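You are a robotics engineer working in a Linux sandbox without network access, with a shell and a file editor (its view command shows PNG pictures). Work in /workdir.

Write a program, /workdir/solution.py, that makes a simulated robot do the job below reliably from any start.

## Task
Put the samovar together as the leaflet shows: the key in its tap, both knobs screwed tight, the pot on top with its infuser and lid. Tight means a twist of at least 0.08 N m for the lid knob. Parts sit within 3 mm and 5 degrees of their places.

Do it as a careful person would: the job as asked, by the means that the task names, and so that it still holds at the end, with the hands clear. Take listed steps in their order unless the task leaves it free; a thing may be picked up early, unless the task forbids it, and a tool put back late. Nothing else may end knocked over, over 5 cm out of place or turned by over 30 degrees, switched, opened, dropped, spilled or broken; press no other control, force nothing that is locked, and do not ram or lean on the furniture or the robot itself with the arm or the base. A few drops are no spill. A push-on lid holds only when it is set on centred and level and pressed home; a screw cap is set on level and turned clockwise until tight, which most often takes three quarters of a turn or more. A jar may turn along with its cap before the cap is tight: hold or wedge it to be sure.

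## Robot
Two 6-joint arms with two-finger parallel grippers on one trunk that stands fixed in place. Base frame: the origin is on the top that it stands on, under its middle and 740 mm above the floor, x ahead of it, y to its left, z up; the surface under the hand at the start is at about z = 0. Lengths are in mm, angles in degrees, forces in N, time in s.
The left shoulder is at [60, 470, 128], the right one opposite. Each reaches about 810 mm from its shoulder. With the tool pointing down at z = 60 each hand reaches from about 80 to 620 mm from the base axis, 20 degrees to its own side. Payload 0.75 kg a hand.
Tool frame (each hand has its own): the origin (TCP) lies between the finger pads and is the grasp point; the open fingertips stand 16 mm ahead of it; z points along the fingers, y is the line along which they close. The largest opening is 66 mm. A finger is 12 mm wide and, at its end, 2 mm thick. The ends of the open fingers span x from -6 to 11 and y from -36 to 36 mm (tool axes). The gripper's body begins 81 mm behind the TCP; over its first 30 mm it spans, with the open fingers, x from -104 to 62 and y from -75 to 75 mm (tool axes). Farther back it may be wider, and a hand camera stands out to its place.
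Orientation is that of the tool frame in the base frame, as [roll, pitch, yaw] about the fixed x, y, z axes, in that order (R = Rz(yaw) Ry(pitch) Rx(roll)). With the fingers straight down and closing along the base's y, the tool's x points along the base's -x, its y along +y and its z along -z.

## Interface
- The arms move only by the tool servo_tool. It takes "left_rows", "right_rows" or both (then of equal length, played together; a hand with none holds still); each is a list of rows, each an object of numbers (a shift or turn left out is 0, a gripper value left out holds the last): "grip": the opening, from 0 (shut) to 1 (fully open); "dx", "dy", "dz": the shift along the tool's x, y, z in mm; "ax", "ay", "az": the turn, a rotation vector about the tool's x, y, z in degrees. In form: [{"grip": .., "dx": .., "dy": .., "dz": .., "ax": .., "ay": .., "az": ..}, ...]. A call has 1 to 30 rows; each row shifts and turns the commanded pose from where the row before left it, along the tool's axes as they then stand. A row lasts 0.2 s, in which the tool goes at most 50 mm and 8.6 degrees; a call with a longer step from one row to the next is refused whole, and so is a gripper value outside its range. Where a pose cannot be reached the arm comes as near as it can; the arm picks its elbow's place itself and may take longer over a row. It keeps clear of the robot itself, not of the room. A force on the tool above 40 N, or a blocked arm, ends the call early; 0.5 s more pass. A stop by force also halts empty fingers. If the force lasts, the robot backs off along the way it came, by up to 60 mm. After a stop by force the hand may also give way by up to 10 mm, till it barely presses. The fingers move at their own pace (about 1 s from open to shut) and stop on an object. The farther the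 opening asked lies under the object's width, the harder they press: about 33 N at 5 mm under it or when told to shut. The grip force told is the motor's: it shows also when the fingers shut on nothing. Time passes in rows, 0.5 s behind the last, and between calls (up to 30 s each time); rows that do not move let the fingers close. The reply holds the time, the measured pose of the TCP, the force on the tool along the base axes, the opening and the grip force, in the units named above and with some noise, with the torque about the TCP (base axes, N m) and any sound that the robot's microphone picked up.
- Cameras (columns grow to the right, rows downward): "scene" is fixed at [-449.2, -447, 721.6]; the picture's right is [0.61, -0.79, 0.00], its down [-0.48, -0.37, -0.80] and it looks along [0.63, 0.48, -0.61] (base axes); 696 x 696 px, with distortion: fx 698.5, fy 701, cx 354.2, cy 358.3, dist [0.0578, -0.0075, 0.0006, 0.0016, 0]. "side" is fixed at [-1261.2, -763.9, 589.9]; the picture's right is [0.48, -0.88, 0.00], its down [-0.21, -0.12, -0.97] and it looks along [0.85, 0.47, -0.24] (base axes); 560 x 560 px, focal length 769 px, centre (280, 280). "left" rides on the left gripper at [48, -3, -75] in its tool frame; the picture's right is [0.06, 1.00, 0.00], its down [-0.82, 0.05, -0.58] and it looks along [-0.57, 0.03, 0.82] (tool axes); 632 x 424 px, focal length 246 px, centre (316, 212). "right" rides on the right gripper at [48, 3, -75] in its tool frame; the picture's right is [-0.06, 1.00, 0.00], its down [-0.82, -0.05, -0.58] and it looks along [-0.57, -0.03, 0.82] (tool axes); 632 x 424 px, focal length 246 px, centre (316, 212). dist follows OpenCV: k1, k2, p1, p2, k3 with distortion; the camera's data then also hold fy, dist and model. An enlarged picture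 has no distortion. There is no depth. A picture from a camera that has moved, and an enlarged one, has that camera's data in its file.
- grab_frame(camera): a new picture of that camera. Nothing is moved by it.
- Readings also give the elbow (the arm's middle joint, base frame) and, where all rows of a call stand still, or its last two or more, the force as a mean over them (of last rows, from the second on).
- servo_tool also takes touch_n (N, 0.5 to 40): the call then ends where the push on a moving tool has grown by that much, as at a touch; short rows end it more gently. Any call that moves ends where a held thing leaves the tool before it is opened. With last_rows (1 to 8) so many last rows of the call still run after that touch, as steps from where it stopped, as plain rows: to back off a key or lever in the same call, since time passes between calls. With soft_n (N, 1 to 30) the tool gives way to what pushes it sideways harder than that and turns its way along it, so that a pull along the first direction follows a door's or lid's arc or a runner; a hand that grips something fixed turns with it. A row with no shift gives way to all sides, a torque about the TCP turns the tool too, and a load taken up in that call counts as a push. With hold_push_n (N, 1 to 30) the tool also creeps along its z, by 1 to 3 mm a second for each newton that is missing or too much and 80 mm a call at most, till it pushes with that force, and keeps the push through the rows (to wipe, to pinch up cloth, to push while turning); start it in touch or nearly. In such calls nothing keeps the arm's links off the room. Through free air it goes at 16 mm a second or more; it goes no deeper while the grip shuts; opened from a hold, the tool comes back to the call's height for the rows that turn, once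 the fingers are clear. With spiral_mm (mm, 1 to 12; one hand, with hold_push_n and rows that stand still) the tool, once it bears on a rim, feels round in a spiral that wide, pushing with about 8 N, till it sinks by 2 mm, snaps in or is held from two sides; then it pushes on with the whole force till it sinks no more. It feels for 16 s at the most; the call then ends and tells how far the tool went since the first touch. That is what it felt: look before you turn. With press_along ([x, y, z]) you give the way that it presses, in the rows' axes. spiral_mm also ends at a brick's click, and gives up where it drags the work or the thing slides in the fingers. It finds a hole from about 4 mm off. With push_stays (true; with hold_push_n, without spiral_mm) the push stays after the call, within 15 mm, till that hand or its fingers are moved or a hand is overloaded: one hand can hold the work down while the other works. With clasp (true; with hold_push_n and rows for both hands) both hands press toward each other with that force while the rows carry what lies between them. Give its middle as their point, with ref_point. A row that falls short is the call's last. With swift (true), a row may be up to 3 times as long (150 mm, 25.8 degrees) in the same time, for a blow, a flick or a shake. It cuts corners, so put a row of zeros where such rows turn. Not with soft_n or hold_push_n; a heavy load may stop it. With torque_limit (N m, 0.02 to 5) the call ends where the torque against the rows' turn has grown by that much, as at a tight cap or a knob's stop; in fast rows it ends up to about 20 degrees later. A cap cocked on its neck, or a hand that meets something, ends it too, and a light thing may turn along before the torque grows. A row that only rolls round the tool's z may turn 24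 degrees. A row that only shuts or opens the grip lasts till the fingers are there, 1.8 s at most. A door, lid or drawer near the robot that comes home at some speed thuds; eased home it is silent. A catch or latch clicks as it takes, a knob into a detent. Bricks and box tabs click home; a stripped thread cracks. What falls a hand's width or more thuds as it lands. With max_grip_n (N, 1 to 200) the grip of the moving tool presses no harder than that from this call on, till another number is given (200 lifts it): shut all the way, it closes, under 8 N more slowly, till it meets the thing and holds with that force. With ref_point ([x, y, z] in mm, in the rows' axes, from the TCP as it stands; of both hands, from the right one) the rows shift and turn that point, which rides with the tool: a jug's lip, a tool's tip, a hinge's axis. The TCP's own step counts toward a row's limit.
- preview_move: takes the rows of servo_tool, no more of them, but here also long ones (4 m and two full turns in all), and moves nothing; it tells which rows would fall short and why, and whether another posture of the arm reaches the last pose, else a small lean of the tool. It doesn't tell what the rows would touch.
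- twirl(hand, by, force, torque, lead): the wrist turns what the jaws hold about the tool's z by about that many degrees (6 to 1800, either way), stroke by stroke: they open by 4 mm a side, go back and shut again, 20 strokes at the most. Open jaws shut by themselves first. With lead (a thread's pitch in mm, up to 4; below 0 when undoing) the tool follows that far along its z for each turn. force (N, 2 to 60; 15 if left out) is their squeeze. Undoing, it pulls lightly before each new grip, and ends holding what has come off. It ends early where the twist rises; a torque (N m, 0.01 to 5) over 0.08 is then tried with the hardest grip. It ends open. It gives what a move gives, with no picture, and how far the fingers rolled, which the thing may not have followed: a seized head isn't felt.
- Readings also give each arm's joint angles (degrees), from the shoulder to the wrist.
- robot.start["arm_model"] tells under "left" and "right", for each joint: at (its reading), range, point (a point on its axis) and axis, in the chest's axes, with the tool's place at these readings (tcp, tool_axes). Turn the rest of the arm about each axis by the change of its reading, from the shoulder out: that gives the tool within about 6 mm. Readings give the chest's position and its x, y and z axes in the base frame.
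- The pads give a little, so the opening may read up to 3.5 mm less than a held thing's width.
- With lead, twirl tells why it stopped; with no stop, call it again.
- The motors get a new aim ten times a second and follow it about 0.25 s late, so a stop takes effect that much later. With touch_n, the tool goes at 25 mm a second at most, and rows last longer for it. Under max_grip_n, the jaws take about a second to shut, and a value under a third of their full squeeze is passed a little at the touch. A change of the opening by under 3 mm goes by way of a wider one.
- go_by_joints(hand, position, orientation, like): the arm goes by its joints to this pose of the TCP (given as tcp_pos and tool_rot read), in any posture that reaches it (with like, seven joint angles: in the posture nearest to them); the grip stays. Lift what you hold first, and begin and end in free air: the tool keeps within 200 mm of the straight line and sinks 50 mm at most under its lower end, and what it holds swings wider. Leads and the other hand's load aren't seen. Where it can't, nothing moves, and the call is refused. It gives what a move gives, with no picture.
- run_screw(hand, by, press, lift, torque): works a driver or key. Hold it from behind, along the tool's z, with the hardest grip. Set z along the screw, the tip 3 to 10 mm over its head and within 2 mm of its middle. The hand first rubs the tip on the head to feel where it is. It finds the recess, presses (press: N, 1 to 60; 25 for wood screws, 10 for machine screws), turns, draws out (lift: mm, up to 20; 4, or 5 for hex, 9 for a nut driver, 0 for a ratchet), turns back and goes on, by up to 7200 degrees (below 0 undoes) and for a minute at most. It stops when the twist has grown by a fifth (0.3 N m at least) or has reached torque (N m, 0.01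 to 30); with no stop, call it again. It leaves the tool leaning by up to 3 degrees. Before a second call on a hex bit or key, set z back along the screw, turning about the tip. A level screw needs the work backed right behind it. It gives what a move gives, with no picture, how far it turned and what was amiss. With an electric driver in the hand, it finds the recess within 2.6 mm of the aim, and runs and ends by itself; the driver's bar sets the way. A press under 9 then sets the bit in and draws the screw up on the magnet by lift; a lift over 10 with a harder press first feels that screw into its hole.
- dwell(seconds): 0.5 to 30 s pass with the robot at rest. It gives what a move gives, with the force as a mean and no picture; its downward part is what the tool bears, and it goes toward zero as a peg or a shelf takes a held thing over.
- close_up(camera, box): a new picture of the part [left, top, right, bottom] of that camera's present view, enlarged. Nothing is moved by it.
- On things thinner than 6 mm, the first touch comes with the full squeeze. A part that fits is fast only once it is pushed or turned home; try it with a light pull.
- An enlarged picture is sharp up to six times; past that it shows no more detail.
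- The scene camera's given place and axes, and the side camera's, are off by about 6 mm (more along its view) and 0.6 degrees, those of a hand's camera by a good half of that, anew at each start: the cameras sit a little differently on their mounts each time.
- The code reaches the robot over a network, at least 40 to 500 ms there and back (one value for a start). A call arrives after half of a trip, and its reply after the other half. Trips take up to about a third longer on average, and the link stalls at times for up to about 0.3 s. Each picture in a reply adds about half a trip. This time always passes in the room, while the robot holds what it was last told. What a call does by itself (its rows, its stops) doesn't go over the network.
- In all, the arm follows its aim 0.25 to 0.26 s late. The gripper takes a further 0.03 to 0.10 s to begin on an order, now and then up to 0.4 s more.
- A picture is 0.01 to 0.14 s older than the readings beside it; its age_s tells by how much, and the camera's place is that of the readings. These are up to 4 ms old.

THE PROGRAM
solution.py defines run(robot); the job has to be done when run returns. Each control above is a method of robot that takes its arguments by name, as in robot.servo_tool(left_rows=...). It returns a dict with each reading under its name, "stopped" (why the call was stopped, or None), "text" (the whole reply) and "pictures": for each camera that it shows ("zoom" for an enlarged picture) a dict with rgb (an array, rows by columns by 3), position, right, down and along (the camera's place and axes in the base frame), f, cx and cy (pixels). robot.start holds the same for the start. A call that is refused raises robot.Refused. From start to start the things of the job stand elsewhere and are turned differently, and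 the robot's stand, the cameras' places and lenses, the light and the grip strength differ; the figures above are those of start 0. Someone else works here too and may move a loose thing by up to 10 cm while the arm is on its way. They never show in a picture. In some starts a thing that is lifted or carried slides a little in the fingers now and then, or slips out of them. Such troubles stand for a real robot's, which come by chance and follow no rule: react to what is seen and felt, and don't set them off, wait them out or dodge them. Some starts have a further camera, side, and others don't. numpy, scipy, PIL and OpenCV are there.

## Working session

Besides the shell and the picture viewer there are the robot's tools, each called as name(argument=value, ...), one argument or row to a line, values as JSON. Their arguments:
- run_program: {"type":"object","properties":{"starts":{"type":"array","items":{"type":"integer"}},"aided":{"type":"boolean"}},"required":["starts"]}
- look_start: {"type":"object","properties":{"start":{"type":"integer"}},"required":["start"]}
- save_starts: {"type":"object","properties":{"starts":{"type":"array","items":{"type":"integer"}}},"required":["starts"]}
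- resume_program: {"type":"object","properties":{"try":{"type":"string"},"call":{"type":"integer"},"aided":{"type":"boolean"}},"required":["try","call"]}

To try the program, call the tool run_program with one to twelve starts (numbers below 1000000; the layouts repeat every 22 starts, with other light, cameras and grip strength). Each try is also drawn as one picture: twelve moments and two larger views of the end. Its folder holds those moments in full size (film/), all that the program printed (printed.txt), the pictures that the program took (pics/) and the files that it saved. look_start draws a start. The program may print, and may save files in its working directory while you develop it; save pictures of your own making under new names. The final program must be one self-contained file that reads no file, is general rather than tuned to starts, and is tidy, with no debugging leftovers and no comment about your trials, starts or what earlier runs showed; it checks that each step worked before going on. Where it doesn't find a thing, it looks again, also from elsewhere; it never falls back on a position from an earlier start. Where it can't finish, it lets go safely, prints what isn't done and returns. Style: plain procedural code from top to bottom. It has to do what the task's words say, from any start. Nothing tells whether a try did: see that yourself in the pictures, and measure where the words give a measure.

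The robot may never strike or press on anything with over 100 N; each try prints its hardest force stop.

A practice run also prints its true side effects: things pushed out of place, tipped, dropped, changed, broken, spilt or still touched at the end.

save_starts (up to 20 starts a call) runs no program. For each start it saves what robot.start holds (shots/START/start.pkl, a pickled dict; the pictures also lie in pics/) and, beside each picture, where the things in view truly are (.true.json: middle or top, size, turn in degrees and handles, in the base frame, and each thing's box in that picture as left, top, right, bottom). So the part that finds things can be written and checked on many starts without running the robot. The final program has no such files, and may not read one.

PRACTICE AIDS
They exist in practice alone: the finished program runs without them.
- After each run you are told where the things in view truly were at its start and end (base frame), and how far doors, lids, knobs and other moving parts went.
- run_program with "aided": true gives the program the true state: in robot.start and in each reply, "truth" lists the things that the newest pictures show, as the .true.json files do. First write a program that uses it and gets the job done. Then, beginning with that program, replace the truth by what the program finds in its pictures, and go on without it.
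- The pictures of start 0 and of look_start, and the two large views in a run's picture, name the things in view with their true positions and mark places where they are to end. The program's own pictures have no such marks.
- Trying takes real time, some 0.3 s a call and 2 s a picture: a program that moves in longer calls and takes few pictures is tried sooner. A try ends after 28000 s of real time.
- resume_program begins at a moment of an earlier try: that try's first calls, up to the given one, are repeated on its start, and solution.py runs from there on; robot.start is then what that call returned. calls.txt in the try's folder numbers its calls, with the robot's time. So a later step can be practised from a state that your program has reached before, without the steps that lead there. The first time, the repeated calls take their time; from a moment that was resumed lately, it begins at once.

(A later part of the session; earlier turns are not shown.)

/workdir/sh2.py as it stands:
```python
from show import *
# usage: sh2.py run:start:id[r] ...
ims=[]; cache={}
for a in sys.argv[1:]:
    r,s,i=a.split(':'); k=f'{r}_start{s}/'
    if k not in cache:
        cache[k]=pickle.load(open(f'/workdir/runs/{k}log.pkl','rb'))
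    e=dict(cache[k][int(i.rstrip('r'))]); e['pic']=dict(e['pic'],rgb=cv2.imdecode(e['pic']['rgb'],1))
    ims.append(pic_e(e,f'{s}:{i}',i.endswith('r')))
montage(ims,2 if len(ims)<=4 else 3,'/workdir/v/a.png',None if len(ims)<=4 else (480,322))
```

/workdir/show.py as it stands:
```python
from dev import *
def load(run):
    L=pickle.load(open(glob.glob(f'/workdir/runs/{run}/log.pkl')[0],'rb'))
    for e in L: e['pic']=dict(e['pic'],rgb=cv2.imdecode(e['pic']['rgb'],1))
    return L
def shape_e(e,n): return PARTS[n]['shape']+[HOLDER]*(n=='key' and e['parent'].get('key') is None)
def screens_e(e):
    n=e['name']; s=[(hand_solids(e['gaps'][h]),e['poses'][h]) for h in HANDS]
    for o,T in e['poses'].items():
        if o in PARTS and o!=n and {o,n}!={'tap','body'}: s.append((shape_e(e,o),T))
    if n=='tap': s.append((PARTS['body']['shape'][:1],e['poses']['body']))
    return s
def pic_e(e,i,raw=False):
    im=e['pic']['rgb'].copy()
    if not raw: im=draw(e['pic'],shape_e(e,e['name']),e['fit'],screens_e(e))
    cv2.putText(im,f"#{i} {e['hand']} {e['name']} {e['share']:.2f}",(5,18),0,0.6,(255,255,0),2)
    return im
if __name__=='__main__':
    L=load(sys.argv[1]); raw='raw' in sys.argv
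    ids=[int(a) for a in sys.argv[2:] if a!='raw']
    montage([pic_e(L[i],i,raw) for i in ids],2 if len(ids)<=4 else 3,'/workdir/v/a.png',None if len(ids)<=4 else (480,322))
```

```bash
cd /workdir && (MD=/tmp/m1 python mock.py 6 2>&1 | tail -3 | cut -c1-200) & cd /workdir && MD=/tmp/m2 python mock.py 12 "slide:key" 2>&1 | tail -3 | cut -c1-200; wait; cat summ.py
```

```text
The samovar is put together.
calls 379 pics 220 sim 817 cpu 57 [] []
The samovar is put together.
calls 373 pics 226 sim 807 cpu 60 [] []
import sys,glob,re
for f in sorted(sum((glob.glob(f'/workdir/runs/{r}_start*/trace.txt') for r in sys.argv[1:]),[])):
    L=open(f).read().split('\n'); print('==',f.split('/')[-2],'nudges',sum('nudge' in a and 'nudge' not in b and 'LINE' not in a for a,b in zip([l for l in L if 'nudge' in l or 'LINE' in l],['']+[l for l in L if 'nudge' in l or 'LINE' in l])),'lowered',sum('lowered' in l for l in L))
    for l in [l for l in L if ('TROUBLE' in l and 'put together' not in l) or 'Error' in l or ('!!' in l and 'torque grew' not in l)][:10]: print('   ',l[:170])
    E=[l for l in L if 'LINE' in l]
    if E: print('   ',re.sub(r'(lid|crown|pot|infuser) [-0-9.,/]+ ',r'\1 ',E[-1].split('True')[-1]))
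```

run_program(
  starts=[112,113,114,115,116,117,122,123,126,127,138,160],
  aided=true,
)

```text
start 112: the program ran to its end; ended at 1312 s after 773 calls; force stops 0; side effects: none; picture: runs/030_start112/film.png
truly, at the start (base frame, mm): brass samovar middle [200.0, 29.0, 92.0], turned -91.0 degrees; tap key middle [26.0, 221.0, 38.0], turned -87.0 degrees; samovar lid middle [173.0, 284.0, 26.0], turned -87.0 degrees; samovar crown middle [70.0, -275.0, 24.0], turned -85.0 degrees; flowered samovar pot middle [228.0, -229.0, 44.0], turned -85.0 degrees; tea infuser middle [117.0, -178.0, 26.0], turned -85.0 degrees; china pot lid middle [160.0, -301.0, 21.0], turned -85.0 degrees; lid knob middle [35.0, 337.0, 18.0], turned -87.0 degrees; lid knob middle [38.0, 282.0, 18.0], turned -87.0 degrees; samovar leaflet middle [495.0, 285.0, 133.0], turned -88.0 degrees; green tray middle [147.0, -234.0, 7.0], turned -85.0 degrees; green tray middle [123.0, 281.0, 15.0], turned -87.0 degrees
truly, at the end (base frame, mm): brass samovar middle [201.0, 29.0, 92.0], turned -91.0 degrees; tap key middle [121.0, 30.0, 110.0], turned 89.0 degrees; samovar lid middle [237.0, 28.0, 198.0], turned -91.0 degrees; samovar crown middle [238.0, 28.0, 217.0], turned 24.0 degrees; flowered samovar pot middle [236.0, 27.0, 260.0], turned -92.0 degrees; tea infuser middle [237.0, 29.0, 280.0], turned 161.0 degrees; china pot lid middle [237.0, 29.0, 312.0], turned -167.0 degrees; lid knob middle [237.0, -28.0, 200.0], turned 83.0 degrees; lid knob middle [238.0, 84.0, 200.0], turned -75.0 degrees; green tray middle [123.0, 283.0, 15.0], turned -87.0 degrees; green tray middle [147.0, -234.0, 7.0], turned -85.0 degrees; samovar leaflet middle [495.0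, 285.0, 133.0], turned -88.0 degrees
left knob: it is no longer where it was
The samovar is put together.

start 113: the program ran to its end; ended at 1284 s after 871 calls; force stops 0; side effects: none; picture: runs/030_start113/film.png
truly, at the start (base frame, mm): brass samovar middle [199.0, 10.0, 92.0], turned -84.0 degrees; tap key middle [45.0, 218.0, 38.0], turned -82.0 degrees; samovar lid middle [186.0, 294.0, 26.0], turned -82.0 degrees; samovar crown middle [92.0, -278.0, 24.0], turned -89.0 degrees; flowered samovar pot middle [253.0, -242.0, 44.0], turned -89.0 degrees; tea infuser middle [145.0, -184.0, 26.0], turned -89.0 degrees; china pot lid middle [180.0, -309.0, 21.0], turned -89.0 degrees; lid knob middle [44.0, 334.0, 18.0], turned -82.0 degrees; lid knob middle [52.0, 280.0, 18.0], turned -82.0 degrees; samovar leaflet middle [475.0, 322.0, 133.0], turned -98.0 degrees; green tray middle [171.0, -242.0, 7.0], turned -89.0 degrees; green tray middle [137.0, 287.0, 15.0], turned -82.0 degrees
truly, at the end (base frame, mm): brass samovar middle [199.0, 11.0, 92.0], turned -83.0 degrees; tap key middle [120.0, 1.0, 110.0], turned 98.0 degrees; samovar lid middle [236.0, 15.0, 198.0], turned -83.0 degrees; samovar crown middle [236.0, 14.0, 217.0], turned 134.0 degrees; flowered samovar pot middle [235.0, 13.0, 260.0], turned -84.0 degrees; tea infuser middle [236.0, 15.0, 280.0], turned 3.0 degrees; china pot lid middle [236.0, 15.0, 312.0], turned -167.0 degrees; lid knob middle [229.0, 71.0, 200.0], turned 105.0 degrees; lid knob middle [243.0, -40.0, 200.0], turned 47.0 degrees; green tray middle [171.0, -242.0, 7.0], turned -89.0 degrees; green tray middle [137.0, 288.0, 15.0], turned -82.0 degrees; samovar leaflet middle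 [475.0, 322.0, 133.0], turned -98.0 degrees
The samovar is put together.

start 114: the program ran to its end; ended at 1114 s after 749 calls; force stops 0; side effects: none; picture: runs/030_start114/film.png
truly, at the start (base frame, mm): brass samovar middle [205.0, 24.0, 92.0], turned -91.0 degrees; tap key middle [37.0, 233.0, 38.0], turned -87.0 degrees; samovar lid middle [183.0, 297.0, 26.0], turned -87.0 degrees; samovar crown middle [94.0, -283.0, 24.0], turned -89.0 degrees; flowered samovar pot middle [255.0, -246.0, 44.0], turned -89.0 degrees; tea infuser middle [147.0, -189.0, 26.0], turned -89.0 degrees; china pot lid middle [183.0, -314.0, 21.0], turned -89.0 degrees; lid knob middle [45.0, 348.0, 18.0], turned -87.0 degrees; lid knob middle [48.0, 293.0, 18.0], turned -87.0 degrees; samovar leaflet middle [467.0, 244.0, 133.0], turned -81.0 degrees; green tray middle [133.0, 294.0, 15.0], turned -87.0 degrees; green tray middle [173.0, -246.0, 7.0], turned -89.0 degrees
truly, at the end (base frame, mm): brass samovar middle [206.0, 24.0, 92.0], turned -90.0 degrees; tap key middle [127.0, 24.0, 110.0], turned 90.0 degrees; samovar lid middle [242.0, 25.0, 198.0], turned -90.0 degrees; samovar crown middle [242.0, 25.0, 217.0], turned 23.0 degrees; flowered samovar pot middle [242.0, 23.0, 260.0], turned -89.0 degrees; tea infuser middle [242.0, 25.0, 280.0], turned 9.0 degrees; china pot lid middle [242.0, 24.0, 312.0], turned 163.0 degrees; lid knob middle [242.0, -31.0, 200.0], turned 89.0 degrees; lid knob middle [243.0, 81.0, 200.0], turned -62.0 degrees; green tray middle [173.0, -246.0, 7.0], turned -89.0 degrees; green tray middle [134.0, 296.0, 15.0], turned -87.0 degrees; samovar leaflet middle [467.0, 244.0, 133.0], turned -81.0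 degrees
pot lid: it is no longer where it was
The samovar is put together.

start 115: the program ran to its end; ended at 1519 s after 856 calls; force stops 0; side effects: none; picture: runs/030_start115/film.png
truly, at the start (base frame, mm): brass samovar middle [202.0, 2.0, 92.0], turned -88.0 degrees; tap key middle [34.0, 212.0, 38.0], turned -92.0 degrees; samovar lid middle [186.0, 262.0, 26.0], turned -92.0 degrees; samovar crown middle [75.0, -297.0, 24.0], turned -90.0 degrees; flowered samovar pot middle [237.0, -264.0, 44.0], turned -90.0 degrees; tea infuser middle [131.0, -204.0, 26.0], turned -90.0 degrees; china pot lid middle [163.0, -331.0, 21.0], turned -90.0 degrees; lid knob middle [52.0, 327.0, 18.0], turned -92.0 degrees; lid knob middle [51.0, 272.0, 18.0], turned -92.0 degrees; samovar leaflet middle [491.0, 345.0, 133.0], turned -94.0 degrees; green tray middle [155.0, -262.0, 7.0], turned -90.0 degrees; green tray middle [136.0, 264.0, 15.0], turned -92.0 degrees
truly, at the end (base frame, mm): brass samovar middle [204.0, 2.0, 92.0], turned -90.0 degrees; tap key middle [125.0, 1.0, 110.0], turned 90.0 degrees; samovar lid middle [239.0, 1.0, 198.0], turned -90.0 degrees; samovar crown middle [239.0, 1.0, 217.0], turned 41.0 degrees; flowered samovar pot middle [240.0, 1.0, 260.0], turned -90.0 degrees; tea infuser middle [240.0, 2.0, 280.0], turned 161.0 degrees; china pot lid middle [240.0, 1.0, 312.0], turned 40.0 degrees; lid knob middle [238.0, -55.0, 200.0], turned 79.0 degrees; lid knob middle [239.0, 57.0, 200.0], turned -72.0 degrees; green tray middle [155.0, -262.0, 7.0], turned -90.0 degrees; green tray middle [135.0, 265.0, 15.0], turned -92.0 degrees; samovar leaflet middle [491.0, 345.0, 133.0], turned -94.0 degrees
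The samovar is put together.

start 116: the program ran to its end; ended at 1486 s after 831 calls; force stops 0; side effects: none; picture: runs/030_start116/film.png
truly, at the start (base frame, mm): brass samovar middle [228.0, -4.0, 92.0], turned -86.0 degrees; tap key middle [58.0, 245.0, 38.0], turned -93.0 degrees; samovar lid middle [210.0, 293.0, 26.0], turned -93.0 degrees; samovar crown middle [84.0, -299.0, 24.0], turned -89.0 degrees; flowered samovar pot middle [245.0, -262.0, 44.0], turned -89.0 degrees; tea infuser middle [137.0, -205.0, 26.0], turned -89.0 degrees; china pot lid middle [172.0, -330.0, 21.0], turned -89.0 degrees; lid knob middle [78.0, 359.0, 18.0], turned -93.0 degrees; lid knob middle [76.0, 304.0, 18.0], turned -93.0 degrees; samovar leaflet middle [504.0, 339.0, 133.0], turned -89.0 degrees; green tray middle [160.0, 295.0, 15.0], turned -93.0 degrees; green tray middle [163.0, -262.0, 7.0], turned -89.0 degrees
truly, at the end (base frame, mm): brass samovar middle [228.0, -4.0, 92.0], turned -86.0 degrees; tap key middle [149.0, -10.0, 110.0], turned -86.0 degrees; samovar lid middle [265.0, -1.0, 198.0], turned -84.0 degrees; samovar crown middle [265.0, -1.0, 217.0], turned 105.0 degrees; flowered samovar pot middle [264.0, -2.0, 260.0], turned -86.0 degrees; tea infuser middle [265.0, -1.0, 280.0], turned 10.0 degrees; china pot lid middle [266.0, -1.0, 312.0], turned -173.0 degrees; lid knob middle [270.0, -57.0, 200.0], turned 54.0 degrees; lid knob middle [259.0, 55.0, 200.0], turned -67.0 degrees; green tray middle [161.0, 296.0, 15.0], turned -93.0 degrees; green tray middle [163.0, -262.0, 7.0], turned -89.0 degrees; samovar leaflet middle [504.0, 339.0, 133.0], turned -89.0 degrees
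The samovar is put together.

start 117: the program ran to its end; ended at 1266 s after 794 calls; force stops 0; side effects: none; picture: runs/030_start117/film.png
truly, at the start (base frame, mm): brass samovar middle [210.0, 9.0, 92.0], turned -90.0 degrees; tap key middle [34.0, 204.0, 38.0], turned -81.0 degrees; samovar lid middle [174.0, 281.0, 26.0], turned -81.0 degrees; samovar crown middle [78.0, -270.0, 24.0], turned -94.0 degrees; flowered samovar pot middle [242.0, -248.0, 44.0], turned -94.0 degrees; tea infuser middle [139.0, -181.0, 26.0], turned -94.0 degrees; china pot lid middle [164.0, -309.0, 21.0], turned -94.0 degrees; lid knob middle [32.0, 320.0, 18.0], turned -81.0 degrees; lid knob middle [40.0, 266.0, 18.0], turned -81.0 degrees; green tray middle [160.0, -241.0, 7.0], turned -94.0 degrees; green tray middle [125.0, 274.0, 15.0], turned -81.0 degrees; samovar leaflet middle [504.0, 319.0, 133.0], turned -78.0 degrees
truly, at the end (base frame, mm): brass samovar middle [211.0, 10.0, 92.0], turned -88.0 degrees; tap key middle [132.0, 8.0, 110.0], turned 92.0 degrees; samovar lid middle [248.0, 11.0, 198.0], turned -89.0 degrees; samovar crown middle [248.0, 12.0, 217.0], turned 8.0 degrees; flowered samovar pot middle [248.0, 10.0, 260.0], turned -89.0 degrees; tea infuser middle [248.0, 11.0, 280.0], turned 172.0 degrees; china pot lid middle [248.0, 10.0, 312.0], turned 7.0 degrees; lid knob middle [247.0, 67.0, 200.0], turned 92.0 degrees; lid knob middle [249.0, -45.0, 200.0], turned 40.0 degrees; green tray middle [125.0, 275.0, 15.0], turned -82.0 degrees; green tray middle [160.0, -241.0, 7.0], turned -94.0 degrees; samovar leaflet middle [504.0, 319.0, 133.0], turned -78.0 degrees
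The samovar is put together.

start 122: the program ran to its end; ended at 1103 s after 747 calls; force stops 0; side effects: none; picture: runs/030_start122/film.png
truly, at the start (base frame, mm): brass samovar middle [203.0, 32.0, 92.0], turned -87.0 degrees; tap key middle [41.0, 237.0, 38.0], turned -91.0 degrees; samovar lid middle [192.0, 290.0, 26.0], turned -91.0 degrees; samovar crown middle [83.0, -281.0, 24.0], turned -85.0 degrees; flowered samovar pot middle [241.0, -233.0, 44.0], turned -85.0 degrees; tea infuser middle [129.0, -183.0, 26.0], turned -85.0 degrees; china pot lid middle [173.0, -306.0, 21.0], turned -85.0 degrees; lid knob middle [58.0, 352.0, 18.0], turned -91.0 degrees; lid knob middle [57.0, 297.0, 18.0], turned -91.0 degrees; samovar leaflet middle [488.0, 336.0, 133.0], turned -87.0 degrees; green tray middle [142.0, 291.0, 15.0], turned -91.0 degrees; green tray middle [159.0, -239.0, 7.0], turned -85.0 degrees
truly, at the end (base frame, mm): brass samovar middle [236.0, -27.0, 92.0], turned -85.0 degrees; tap key middle [157.0, -34.0, 110.0], turned -84.0 degrees; samovar lid middle [273.0, -25.0, 198.0], turned -85.0 degrees; samovar crown middle [273.0, -25.0, 217.0], turned 31.0 degrees; flowered samovar pot middle [273.0, -25.0, 260.0], turned -84.0 degrees; tea infuser middle [273.0, -23.0, 280.0], turned 11.0 degrees; china pot lid middle [273.0, -24.0, 312.0], turned -170.0 degrees; lid knob middle [278.0, -81.0, 200.0], turned 83.0 degrees; lid knob middle [268.0, 31.0, 200.0], turned 89.0 degrees; green tray middle [143.0, 292.0, 15.0], turned -91.0 degrees; green tray middle [159.0, -239.0, 7.0], turned -85.0 degrees; samovar leaflet middle [488.0, 336.0, 133.0], turned -87.0 degrees
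right knob: a pose was out of reach
The samovar is put together.

start 123: the program ran to its end; ended at 1489 s after 881 calls; force stops 0; side effects: none; picture: runs/030_start123/film.png
truly, at the start (base frame, mm): brass samovar middle [201.0, 33.0, 92.0], turned -87.0 degrees; tap key middle [25.0, 234.0, 38.0], turned -87.0 degrees; samovar lid middle [172.0, 296.0, 26.0], turned -87.0 degrees; samovar crown middle [109.0, -324.0, 24.0], turned -73.0 degrees; flowered samovar pot middle [255.0, -245.0, 44.0], turned -73.0 degrees; tea infuser middle [135.0, -219.0, 26.0], turned -73.0 degrees; china pot lid middle [203.0, -330.0, 21.0], turned -73.0 degrees; lid knob middle [34.0, 350.0, 18.0], turned -87.0 degrees; lid knob middle [37.0, 295.0, 18.0], turned -87.0 degrees; samovar leaflet middle [474.0, 308.0, 133.0], turned -90.0 degrees; green tray middle [122.0, 294.0, 15.0], turned -87.0 degrees; green tray middle [176.0, -267.0, 7.0], turned -73.0 degrees
truly, at the end (base frame, mm): brass samovar middle [201.0, 33.0, 92.0], turned -87.0 degrees; tap key middle [122.0, 28.0, 110.0], turned 93.0 degrees; samovar lid middle [238.0, 36.0, 198.0], turned -87.0 degrees; samovar crown middle [238.0, 35.0, 217.0], turned 52.0 degrees; flowered samovar pot middle [239.0, 35.0, 260.0], turned -87.0 degrees; tea infuser middle [239.0, 36.0, 280.0], turned -167.0 degrees; china pot lid middle [238.0, 35.0, 312.0], turned 43.0 degrees; lid knob middle [241.0, -20.0, 200.0], turned 90.0 degrees; lid knob middle [236.0, 92.0, 200.0], turned -65.0 degrees; green tray middle [176.0, -264.0, 7.0], turned -73.0 degrees; green tray middle [123.0, 295.0, 15.0], turned -88.0 degrees; samovar leaflet middle [474.0, 308.0, 133.0], turned -90.0 degrees
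pot: stopped in row 17 (right hand): the held thing left the tool; the commanded pose is now the measured one
infuser: the grip missed
infuser: it is no longer where it was
The samovar is put together.

start 126: the program ran to its end; ended at 1080 s after 744 calls; force stops 0; side effects: none; picture: runs/030_start126/film.png
truly, at the start (base frame, mm): brass samovar middle [202.0, 37.0, 92.0], turned -91.0 degrees; tap key middle [59.0, 234.0, 38.0], turned -89.0 degrees; samovar lid middle [208.0, 293.0, 26.0], turned -89.0 degrees; samovar crown middle [93.0, -321.0, 24.0], turned -76.0 degrees; flowered samovar pot middle [242.0, -248.0, 44.0], turned -76.0 degrees; tea infuser middle [124.0, -217.0, 26.0], turned -76.0 degrees; china pot lid middle [187.0, -331.0, 21.0], turned -76.0 degrees; lid knob middle [71.0, 350.0, 18.0], turned -89.0 degrees; lid knob middle [73.0, 295.0, 18.0], turned -89.0 degrees; samovar leaflet middle [505.0, 251.0, 133.0], turned -82.0 degrees; green tray middle [158.0, 292.0, 15.0], turned -89.0 degrees; green tray middle [162.0, -267.0, 7.0], turned -76.0 degrees
truly, at the end (base frame, mm): brass samovar middle [202.0, 37.0, 92.0], turned -90.0 degrees; tap key middle [123.0, 38.0, 110.0], turned 89.0 degrees; samovar lid middle [239.0, 36.0, 198.0], turned -91.0 degrees; samovar crown middle [239.0, 36.0, 217.0], turned 45.0 degrees; flowered samovar pot middle [239.0, 37.0, 260.0], turned -91.0 degrees; tea infuser middle [239.0, 38.0, 280.0], turned -163.0 degrees; china pot lid middle [239.0, 37.0, 312.0], turned -137.0 degrees; lid knob middle [238.0, -20.0, 200.0], turned 74.0 degrees; lid knob middle [240.0, 92.0, 200.0], turned -63.0 degrees; green tray middle [158.0, 293.0, 15.0], turned -89.0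 degrees; green tray middle [162.0, -267.0, 7.0], turned -76.0 degrees; samovar leaflet middle [505.0, 251.0, 133.0], turned -82.0 degrees
The samovar is put together.

start 127: the program ran to its end; ended at 1115 s after 758 calls; force stops 0; side effects: none; picture: runs/030_start127/film.png
truly, at the start (base frame, mm): brass samovar middle [233.0, 2.0, 92.0], turned -92.0 degrees; tap key middle [36.0, 234.0, 38.0], turned -95.0 degrees; samovar lid middle [190.0, 277.0, 26.0], turned -95.0 degrees; samovar crown middle [112.0, -308.0, 24.0], turned -87.0 degrees; flowered samovar pot middle [272.0, -267.0, 44.0], turned -87.0 degrees; tea infuser middle [163.0, -213.0, 26.0], turned -87.0 degrees; china pot lid middle [201.0, -337.0, 21.0], turned -87.0 degrees; lid knob middle [60.0, 348.0, 18.0], turned -95.0 degrees; lid knob middle [55.0, 293.0, 18.0], turned -95.0 degrees; green tray middle [190.0, -269.0, 7.0], turned -87.0 degrees; green tray middle [140.0, 281.0, 15.0], turned -95.0 degrees; samovar leaflet middle [491.0, 334.0, 133.0], turned -85.0 degrees
truly, at the end (base frame, mm): brass samovar middle [240.0, 1.0, 92.0], turned -89.0 degrees; tap key middle [161.0, -1.0, 110.0], turned 92.0 degrees; samovar lid middle [277.0, 2.0, 198.0], turned -90.0 degrees; samovar crown middle [277.0, 2.0, 217.0], turned 137.0 degrees; flowered samovar pot middle [278.0, 0.0, 260.0], turned -90.0 degrees; tea infuser middle [278.0, 2.0, 280.0], turned 29.0 degrees; china pot lid middle [278.0, 1.0, 312.0], turned 24.0 degrees; lid knob middle [278.0, -54.0, 200.0], turned 80.0 degrees; lid knob middle [277.0, 58.0, 200.0], turned -75.0 degrees; green tray middle [190.0, -269.0, 7.0], turned -87.0 degrees; green tray middle [140.0, 282.0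, 15.0], turned -95.0 degrees; samovar leaflet middle [491.0, 334.0, 133.0], turned -85.0 degrees
The samovar is put together.

start 138: the program ran to its end; ended at 1170 s after 844 calls; force stops 0; side effects: none; picture: runs/030_start138/film.png
truly, at the start (base frame, mm): brass samovar middle [228.0, -4.0, 92.0], turned -86.0 degrees; tap key middle [58.0, 245.0, 38.0], turned -93.0 degrees; samovar lid middle [210.0, 293.0, 26.0], turned -93.0 degrees; samovar crown middle [84.0, -299.0, 24.0], turned -89.0 degrees; flowered samovar pot middle [245.0, -262.0, 44.0], turned -89.0 degrees; tea infuser middle [137.0, -205.0, 26.0], turned -89.0 degrees; china pot lid middle [172.0, -330.0, 21.0], turned -89.0 degrees; lid knob middle [78.0, 359.0, 18.0], turned -93.0 degrees; lid knob middle [76.0, 304.0, 18.0], turned -93.0 degrees; green tray middle [160.0, 295.0, 15.0], turned -93.0 degrees; samovar leaflet middle [504.0, 339.0, 133.0], turned -89.0 degrees; green tray middle [163.0, -262.0, 7.0], turned -89.0 degrees
truly, at the end (base frame, mm): brass samovar middle [228.0, -4.0, 92.0], turned -86.0 degrees; tap key middle [149.0, -10.0, 110.0], turned -86.0 degrees; samovar lid middle [264.0, -1.0, 198.0], turned -87.0 degrees; samovar crown middle [264.0, 0.0, 217.0], turned 104.0 degrees; flowered samovar pot middle [265.0, -3.0, 260.0], turned -86.0 degrees; tea infuser middle [265.0, -1.0, 280.0], turned 9.0 degrees; china pot lid middle [265.0, 0.0, 312.0], turned 165.0 degrees; lid knob middle [267.0, -57.0, 200.0], turned 66.0 degrees; lid knob middle [261.0, 55.0, 200.0], turned 71.0 degrees; green tray middle [160.0, 296.0, 15.0], turned -93.0 degrees; green tray middle [163.0, -262.0, 7.0], turned -89.0 degrees; samovar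 leaflet middle [504.0, 339.0, 133.0], turned -89.0 degrees
key: it did not go into its place
The samovar is put together.

start 160: the program ran to its end; ended at 901 s after 550 calls; force stops 0; side effects: none; picture: runs/030_start160/film.png
truly, at the start (base frame, mm): brass samovar middle [228.0, -4.0, 92.0], turned -86.0 degrees; tap key middle [58.0, 245.0, 38.0], turned -93.0 degrees; samovar lid middle [210.0, 293.0, 26.0], turned -93.0 degrees; samovar crown middle [84.0, -299.0, 24.0], turned -89.0 degrees; flowered samovar pot middle [245.0, -262.0, 44.0], turned -89.0 degrees; tea infuser middle [137.0, -205.0, 26.0], turned -89.0 degrees; china pot lid middle [172.0, -330.0, 21.0], turned -89.0 degrees; lid knob middle [78.0, 359.0, 18.0], turned -93.0 degrees; lid knob middle [76.0, 304.0, 18.0], turned -93.0 degrees; green tray middle [160.0, 295.0, 15.0], turned -93.0 degrees; samovar leaflet middle [504.0, 339.0, 133.0], turned -89.0 degrees; green tray middle [163.0, -262.0, 7.0], turned -89.0 degrees
truly, at the end (base frame, mm): brass samovar middle [230.0, -3.0, 92.0], turned -83.0 degrees; tap key middle [151.0, -12.0, 110.0], turned 97.0 degrees; samovar lid middle [266.0, 3.0, 198.0], turned -84.0 degrees; samovar crown middle [96.0, -215.0, 24.0], turned -106.0 degrees; flowered samovar pot middle [245.0, -262.0, 44.0], turned -89.0 degrees; tea infuser middle [161.0, -184.0, 26.0], turned -83.0 degrees; china pot lid middle [172.0, -330.0, 21.0], turned -89.0 degrees; lid knob middle [272.0, -53.0, 200.0], turned 86.0 degrees; lid knob middle [260.0, 59.0, 200.0], turned -61.0 degrees; green tray middle [160.0, 295.0, 15.0], turned -93.0 degrees; green tray middle [163.0, -262.0, 7.0], turned -89.0 degrees; samovar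 leaflet middle [504.0, 339.0, 133.0], turned -89.0 degrees
crown: stopped in row 10 (right hand): the held thing left the tool; the commanded pose is now the measured one
crown: it is no longer where it was
crown: no grip is in reach
crown: no grip is in reach
crown: no grip is in reach
crown: no grip is in reach
Not done: crown, pot, infuser, pot lid
```

```bash
cd /workdir; python summ.py 030 | cut -c1-220; awk '/TROUBLE crown/{f=1} f' runs/030_start160/trace.txt | grep -v "  low" | cut -c1-230 | head -70
```

```text
== 030_start112 nudges 1 lowered 8
    [143] TROUBLE left knob: it is no longer where it was [('lid knob7', [36.0, 338.0, 18.0], 0), ('lid knob8', [94.0, 201.0, 18.0], 0)]
     lid (0.4,-0.3/0) | crown (0.4,0.7) | pot (0.4,-1.3/-1) | infuser (-0.6,-0.3) | pot lid (-0.6,-0.3)
== 030_start113 nudges 3 lowered 8
     lid (0.5,0.9/0) | crown (1.5,0.8) | pot (1.4,-0.3/-1) | infuser (0.5,0.9) | pot lid (0.5,0.9)
== 030_start114 nudges 1 lowered 8
    [686] TROUBLE pot lid: it is no longer where it was [('samovar lid', [242.0, 25.0, 198.0], 0), ('china pot lid', [106.0, -256.0, 21.0], 0), ('lid knob7', [242.0, -31.0, 2
     lid (-1.0,-0.3/0) | crown (-1.0,-0.3) | pot (0.0,-0.3/1) | infuser (-1.0,-0.3) | pot lid (0.0,-0.3)
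== 030_start115 nudges 3 lowered 8
     lid (1.0,-1.3/0) | crown (1.0,-1.3) | pot (0.0,-0.3/0) | infuser (0.0,-0.3) | pot lid (1.0,-0.3)
== 030_start116 nudges 1 lowered 8
     lid (-0.4,0.8/2) | crown (-0.4,0.8) | pot (-0.5,-0.2/0) | infuser (-0.4,0.8) | pot lid (-0.3,1.8)
== 030_start117 nudges 2 lowered 8
     lid (0.3,0.7/-1) | crown (-0.7,0.7) | pot (0.3,0.7/-1) | infuser (0.3,0.7) | pot lid (1.3,0.7)
== 030_start122 nudges 0 lowered 8
    [333] !! servo_tool None ["left hand out of reach, approached as far as the arm can: row 1 (row 1: the arm would meet the robot's body; short by 4.0 mm and 0.0 degrees)"]
    [333] TROUBLE right knob: a pose was out of reach [('lid knob7', [59.0, 354.0, 18.0], 0), ('lid knob8', [268.0, 33.0, 200.0], 0)]
     lid (1.2,0.7/0) | crown (1.2,0.7) | pot (0.2,0.7/1) | infuser (-0.8,0.9) | pot lid (0.2,0.8)
== 030_start123 nudges 1 lowered 11
    [611] !! servo_tool stopped in row 17 (right hand): the held thing left the tool; the commanded pose is now the measured one ['heard: thud', 'stopped in row 17 (right han
    [611] TROUBLE pot: stopped in row 17 (right hand): the held thing left the tool; the commanded pose is now the measured one [('flowered samovar pot', [204.0, -200.0, 47.0
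    [732] TROUBLE infuser: the grip missed [('tea infuser', [92.0, -212.0, 26.0], 0)]
    [738] TROUBLE infuser: it is no longer where it was [('tea infuser', [92.0, -212.0, 26.0], 0)]
     lid (-1.1,0.8/0) | crown (-0.1,0.8) | pot (-1.0,1.8/0) | infuser (-1.0,1.8) | pot lid (-0.1,0.8)
== 030_start126 nudges 1 lowered 8
     lid (1.0,0.7/-1) | crown (1.0,0.7) | pot (-1.0,0.7/-1) | infuser (-1.0,0.7) | pot lid (0.0,0.7)
== 030_start127 nudges 1 lowered 8
     lid (-0.4,0.7/-1) | crown (-0.4,0.7) | pot (0.7,1.7/-1) | infuser (-0.3,1.7) | pot lid (0.7,1.7)
== 030_start138 nudges 1 lowered 11
    [159] TROUBLE key: it did not go into its place [('tap key', [149.0, -10.0, 147.0], 2)]
     lid (-0.5,-0.2/-1) | crown (-1.5,-0.1) | pot (0.6,0.7/0) | infuser (-0.4,0.8) | pot lid (-1.4,0.9)
== 030_start160 nudges 1 lowered 4
    [528] !! servo_tool stopped in row 10 (right hand): the held thing left the tool; the commanded pose is now the measured one ['stopped in row 10 (right hand): the held th
    [528] TROUBLE crown: stopped in row 10 (right hand): the held thing left the tool; the commanded pose is now the measured one [('samovar crown', [96.0, -215.0, 24.0], 0)]
    [540] TROUBLE crown: it is no longer where it was [('samovar crown', [96.0, -215.0, 24.0], 0)]
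    [550] TROUBLE crown: no grip is in reach [('samovar crown', [96.0, -215.0, 24.0], 0)]
    [550] TROUBLE crown: no grip is in reach [('samovar crown', [96.0, -215.0, 24.0], 0)]
    [550] TROUBLE crown: no grip is in reach [('samovar crown', [96.0, -215.0, 24.0], 0)]
    [550] TROUBLE crown: no grip is in reach [('samovar crown', [96.0, -215.0, 24.0], 0)]
    [550] TROUBLE Not done: crown, pot, infuser, pot lid []
     lid (-1.6,0.2/-1)
[528] TROUBLE crown: stopped in row 10 (right hand): the held thing left the tool; the commanded pose is now the measured one [('samovar crown', [96.0, -215.0, 24.0], 0)]
[529] gap right 0 0.1 22.1
[530] gap right 17.1 17.3 0.0
[532] travel left [210. 300. 260.] miss [-1.7  0.8 -0.4 -0.   0.3  0.3]
[533] travel right [ 108.7 -210.4  169.8] miss [-0.7 -1.2 -2.   0.4 -0.1  0.3]
[535]   see right crown #323 share 0.19 sig 1.4 d [ 7.7  2.6 -0.9] [-0.4  1.  -0. ] search
[535]   see right crown #324 share 0.27 sig 2.2 d [ 10.5   6.9 -13.9] [  1.7 -17.   -2.8] search
[535]   see right crown #325 share 0.26 sig 1.7 d [ 10.6   0.5 -18.3] [-8.9 -9.4 -1.1] search
[535]   see right crown #326 share 0.22 sig 2.7 d [  7.1   7.6 -31.9] [  6.9 -16.   12. ] search
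[535] confirm right crown False [  61.5 -223.    27.2] 61 
[536]   see right crown #327 share 0.22 sig 1.7 d [ -7.8   6.6 -27.1] [2.5 9.6 7.4] search
[536]   see right crown #328 share 0.15 sig 1.0 d [ -3.1   7.1 -10. ] [5.5 3.2 3.4] search
[536]   see right crown #329 share 0.43 sig 1.1 d [ 6.2 -1.5 26.9] [-6.8 -0.6  1.1] search
[536] confirm right crown True [  57.7 -177.    43. ] 90 (array([  86.7, -227. ,   40.5]), np.float64(-179.4), 'lean', 69.4, [([96.0, -215.0, 24.0], 0)])
[536] turn right crown -130 joints [69.5 11.9 84.4  5.9 36.1 -0.5]
[536] plan right crown tilt 45 tool 27 joints [ 85.7  20.3 101.   11.8  82.1 -13.6]
[537] travel right [  58.5 -170.3  117.1] miss [-3.  -2.3 -1.  -0.4  0.7  0.1]
[538] gap right 17.1 17.3 0.1
[539]   see right crown #330 share 0.17 sig 2.8 d [-1.2 -4.5 -1.8] [-0.8 -0.6 -1. ] 
[539]   see right crown #331 share 0.21 sig 2.0 d [ 3.  -6.2 -0.9] [-1.8 -0.6 -0.7] 
[540]   see right crown #332 share 0.23 sig 2.0 d [ 3.4 -0.6 -6.4] [0.5 1.  0.7] search
[540]   see right crown #333 share 0.25 sig 0.5 d [-4.8  0.2  6.9] [3.1 0.  2.7] search
[540]   see right crown #334 share 0.30 sig 2.4 d [ 12.2  -1.5 -25.3] [ 11.6 -14.    3.2] search
[540]   see right crown #335 share 0.20 sig 2.3 d [ -1.8 -10.5 -15. ] [-8.7 15.  -5. ] search
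[540] confirm right crown False [  86.7 -227.    40.5] 69 
[540] TROUBLE crown: it is no longer where it was [('samovar crown', [96.0, -215.0, 24.0], 0)]
[541] travel right [  90.7 -226.   169.8] miss [ 0.5 -1.3 -2.1  0.5 -0.3  0.6]
[543]   see right crown #336 share 0.20 sig 2.2 d [3.7 4.8 6.1] [ 0.4  1.  -0. ] search
[543]   see right crown #337 share 0.26 sig 1.1 d [ 1.8 -1.4  9.7] [6.9 5.2 0.1] search
[543]   see right crown #338 share 0.25 sig 1.3 d [ 2.1 -2.   9.2] [8.  5.8 0.1] search
[543]   see right crown #339 share 0.22 sig 1.1 d [ 1.6 -0.9 10.7] [7.3 4.7 0. ] search
[543] confirm right crown False [  89.  -235.    41.8] 180 
[544]   see right crown #340 share 0.29 sig 1.6 d [-1.4 -6.3  8.3] [ 0.  12.8  0.9] search
[544]   see right crown #341 share 0.21 sig 1.1 d [-2.7 -2.8  2.3] [-5.2  0.   7. ] search
[544]   see right crown #342 share 0.16 sig 1.4 d [-1.   6.1 -4.8] [ 3.7  6.6 -8. ] search
[544] confirm right crown False [  35. -197.   43.] 90 
[545]   see right crown #343 share 0.23 sig 2.2 d [  6.1   2.1 -16.7] [-8.5 -4.5 15. ] search
[545]   see right crown #344 share 0.20 sig 1.6 d [ -7.9   0.3 -13. ] [ 0.  -0.6 12.4] search
[545]   see right crown #345 share 0.22 sig 1.0 d [ 8.8 -5.7 12.7] [ 1.8 -6.3 -3. ] search
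[545] confirm right crown False [  70.3 -216.1   27.2] 61 
[546] travel right [ 174.1 -255.5  169.8] miss [-1.4  0.5 -1.   0.6  0.2  0.5]
[548]   see right crown #346 share 0.17 sig 1.5 d [-1.9  9.2 -5.4] [-0.3  0.9  0. ] search
[548]   see right crown #347 share 0.21 sig 1.3 d [ 4.9 17.  -6.5] [7.7 4.4 4.6] search
[548]   see right crown #348 share 0.18 sig 1.0 d [ 11.4  13.7 -13.6] [-5.1 -0.7 -3.5] search
[548]   see right crown #349 share 0.17 sig 1.5 d [-7.3 -7.5 -5.9] [ 4.6  7.9 -7.3] search
[548] confirm right crown False [221.  -69.7  43. ] 90 
[549]   see right crown #350 share 0.14 sig 1.2 d [-2.3 -6.3  5.2] [ 0.8 -0.  -0. ] search
[549]   see right crown #351 share 0.20 sig 1.1 d [  7.9  20.7 -19. ] [ 0.5  4.  -6. ] search
[549]   see right crown #352 share 0.21 sig 1.4 d [ 7.3 23.7 -9.3] [8.3 4.8 3.7] search
[549]   see right crown #353 share 0.44 sig 1.7 d [ 10.5  24.5 -18.7] [11.2 -2.1  3.9] search
[549] confirm right crown True [ 247.7 -116.1   27.2] 61 (array([251.9, -77.5,  19.8]), np.float64(-177.3), 'lean', 48.3, [([96.0, -215.0, 24.0], 0)])
[549] plan right crown None
[550] travel right [ 210. -300.  260.] miss [-0.1  0.4 -6.   0.8 -1.   0.4]
[550] plan left crown None
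[550] TROUBLE crown: no grip is in reach [('samovar crown', [96.0, -215.0, 24.0], 0)]
[550] plan right crown None
[550] plan left crown None
[550] TROUBLE crown: no grip is in reach [('samovar crown', [96.0, -215.0, 24.0], 0)]
[550] plan right crown None
[550] plan left crown None
[550] TROUBLE crown: no grip is in reach [('samovar crown', [96.0, -215.0, 24.0], 0)]
[550] plan right crown None
[550] plan left crown None
[550] TROUBLE crown: no grip is in reach [('samovar crown', [96.0, -215.0, 24.0], 0)]
[550] TROUBLE Not done: crown, pot, infuser, pot lid []
[550] END {'body': ([265.4, 0.9, -0.0], np.float64(-83.2)), 'holder': ([55.8, 242.3, 8.2], np.float64(87.2)), 'tap': ([150.9, -12.7, 102.6], np.float64(-83.3)), 'key': ([150.8, -13.2, 80.6], np.float64(-83.3)), 'lid': ([265.3, 1.5
```

```bash
cd /workdir && python sh2.py 030:160:323 030:160:329 030:160:332 030:160:336 030:160:336r 030:160:353; ls runs/030_start160/pics | tail -22 | tr '\n' ' '; awk -F'[][]' '$2>=505 && $2<=529' runs/030_start160/trace.txt | cut -c1-200
```

```text
585_zoom.json 585_zoom.png 587_zoom.json 587_zoom.png 590_zoom.json 590_zoom.png 591_zoom.json 591_zoom.png 593_right.json 593_right.png 594_zoom.json 594_zoom.png 595_zoom.json 595_zoom.png 596_zoom.json 596_zoom.png 598_right.json 598_right.png 599_zoom.json 599_zoom.png 601_zoom.json 601_zoom.png [505]   see right tap #290 share 0.76 sig 2.3 d [ -0.4   6.3 -10.3] [-0.3 -0.3  0.1] 
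[506]   see right key #291 share 0.69 sig 0.8 d [ 0.1 -1.8  2.8] [-0.   0.1 -0.3] 
[507]   see right lid #292 share 0.59 sig 3.6 d [0.1 0.8 0.9] [0.2 0.1 1.5] 
[508]   see right left knob #293 share 0.77 sig 1.5 d [ 1.   4.3 -2.2] [-0.   0.3  0. ] 
[509]   see right right knob #294 share 0.61 sig 1.2 d [ 1.1  0.6 -0.7] [-0.1 -0.2  0.1] 
[509] LINE lid True lid -0.6,0.0/-0.8 (-1.6,0.2/-1)
[510] travel left [210. 300. 260.] miss [ 2.   1.  -0.1 -0.2  0.3  0.2]
[510] plan right crown tilt 15 tool 15 joints [  77.7    0.6  129.2   15.8   59.7 -136.4]
[511] travel right [  75.  -258.5   99.8] miss [-2.7 -3.1  1.5  0.1 -0.8  0.4]
[512] gap right 17.1 17.6 0.0
[513]   see right crown #295 share 0.52 sig 1.9 d [-1.8  1.9 -0.3] [-0.2  0.3 -0.1] 
[513]   see right crown #296 share 0.52 sig 0.8 d [-1.8  1.8 -0.3] [-0.3  0.3 -0.2] 
[515] settle 2 miss [ 1.  -0.7  5.7 -0.2 -0.   0.4]
[517]   see right crown #297 share 0.51 sig 0.9 d [-0.3  0.1  0. ] [-0.3  0.   0. ] 
[517]   see right crown #298 share 0.51 sig 0.2 d [-0.3  0.1  0. ] [-0.3  0.  -0. ] 
[520] settle 3 miss [ 0.8 -0.4  1.3  0.2  0.2  0.1]
[523] settle 2 miss [-0.1  0.2  0.4  0.1 -0.1 -0. ]
[524] gap right 0 2.9 33.0
[526]   see right crown #299 share 0.51 sig 0.6 d [-0.3 -0.2 -0.3] [-0.5  0.1  0. ] 
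[526]   see right crown #300 share 0.50 sig 0.4 d [-0.3 -0.2 -0.4] [-0.5  0.1  0. ] 
[526]   see right crown #301 share 0.51 sig 0.2 d [-0.3 -0.2 -0.3] [-0.5  0.1  0. ] 
[526]   see right crown #302 share 0.51 sig 2.8 d [ 7.2  4.1 -1.6] [  7.  -12.8   0.2] 
[526]   see right crown #303 share 0.51 sig 2.8 d [-7.7 -4.5 -1.4] [-8.1 13.1 -0.2] 
[526]   see right crown #304 share 0.30 sig 1.0 d [ 3.8  0.2 -1. ] [-1.2 -4.7  2.1] 
[526]   see right crown #305 share 0.28 sig 1.6 d [-1.7 -2.5 -4.5] [-0.1  0.8  0.2] 
[526]   see right crown #306 share 0.28 sig 3.4 d [ 10.2  -1.8 -11.4] [  3.  -18.1   7.1] 
[526]   see right crown #307 share 0.26 sig 2.7 d [-6.8 -4.4 -7.1] [-7.4 12.6 -0.2] 
[526]   see right crown #308 share 0.51 sig 2.4 d [4.7 2.7 6. ] [-0.5  0.1  0. ] 
[526]   see right crown #309 share 0.51 sig 2.2 d [-0.3 -0.2  7.6] [-0.5  0.1  0. ] 
[526]   see right crown #310 share 0.51 sig 3.3 d [-5.3 -3.1  9.2] [-0.5  0.1  0. ] 
[526]   see right crown #311 share 0.51 sig 1.9 d [ 4.7  2.7 -2. ] [-0.5  0.1 -0. ] 
[526]   see right crown #312 share 0.51 sig 0.2 d [-0.3 -0.2 -0.4] [-0.5  0.1  0. ] 
[526]   see right crown #313 share 0.51 sig 1.8 d [-5.3 -3.1  1.3] [-0.5  0.1  0. ] 
[526]   see right crown #314 share 0.51 sig 3.4 d [ 4.7  2.7 -9. ] [-0.5  0.1 -0. ] 
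[526]   see right crown #315 share 0.51 sig 2.4 d [-0.3 -0.2 -7.4] [-0.5  0.1 -0. ] 
[526]   see right crown #316 share 0.51 sig 2.6 d [-5.3 -3.1 -5.7] [-0.5  0.1  0. ] 
[526]   see right crown #317 share 0.29 sig 3.9 d [  2.7  -1.7 -15.7] [ 7.  -2.3 -0.1] 
[526]   see right crown #318 share 0.51 sig 3.9 d [ -0.3  -0.2 -12.4] [-0.5  0.1 -0. ] 
[526]   see right crown #319 share 0.51 sig 3.8 d [ -5.3  -3.1 -10.8] [-0.5  0.1 -0. ] 
[526]   see right crown #320 share 0.25 sig 2.9 d [ -3.6   3.5 -11.9] [10.4 10.  -0.3] 
[526]   see right crown #321 share 0.51 sig 5.4 d [ -0.3  -0.2 -17.3] [-0.5  0.1 -0. ] 
[526]   see right crown #322 share 0.51 sig 5.2 d [ -5.3  -3.1 -15.7] [-0.5  0.1 -0. ] 
[526] turn right crown -90 joints [64.5 29.7 52.2 -3.9 84.  31. ]
[527] travel left [216.  118.7 331. ] miss [-1.3 -0.7 -1.3  0.4 -0.2  0.1]
[528] !! servo_tool stopped in row 10 (right hand): the held thing left the tool; the commanded pose is now the measured one ['stopped in row 10 (right hand): the held thing left the tool; the command
[528] TROUBLE crown: stopped in row 10 (right hand): the held thing left the tool; the commanded pose is now the measured one [('samovar crown', [96.0, -215.0, 24.0], 0)]
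[529] gap right 0 0.1 22.1
```

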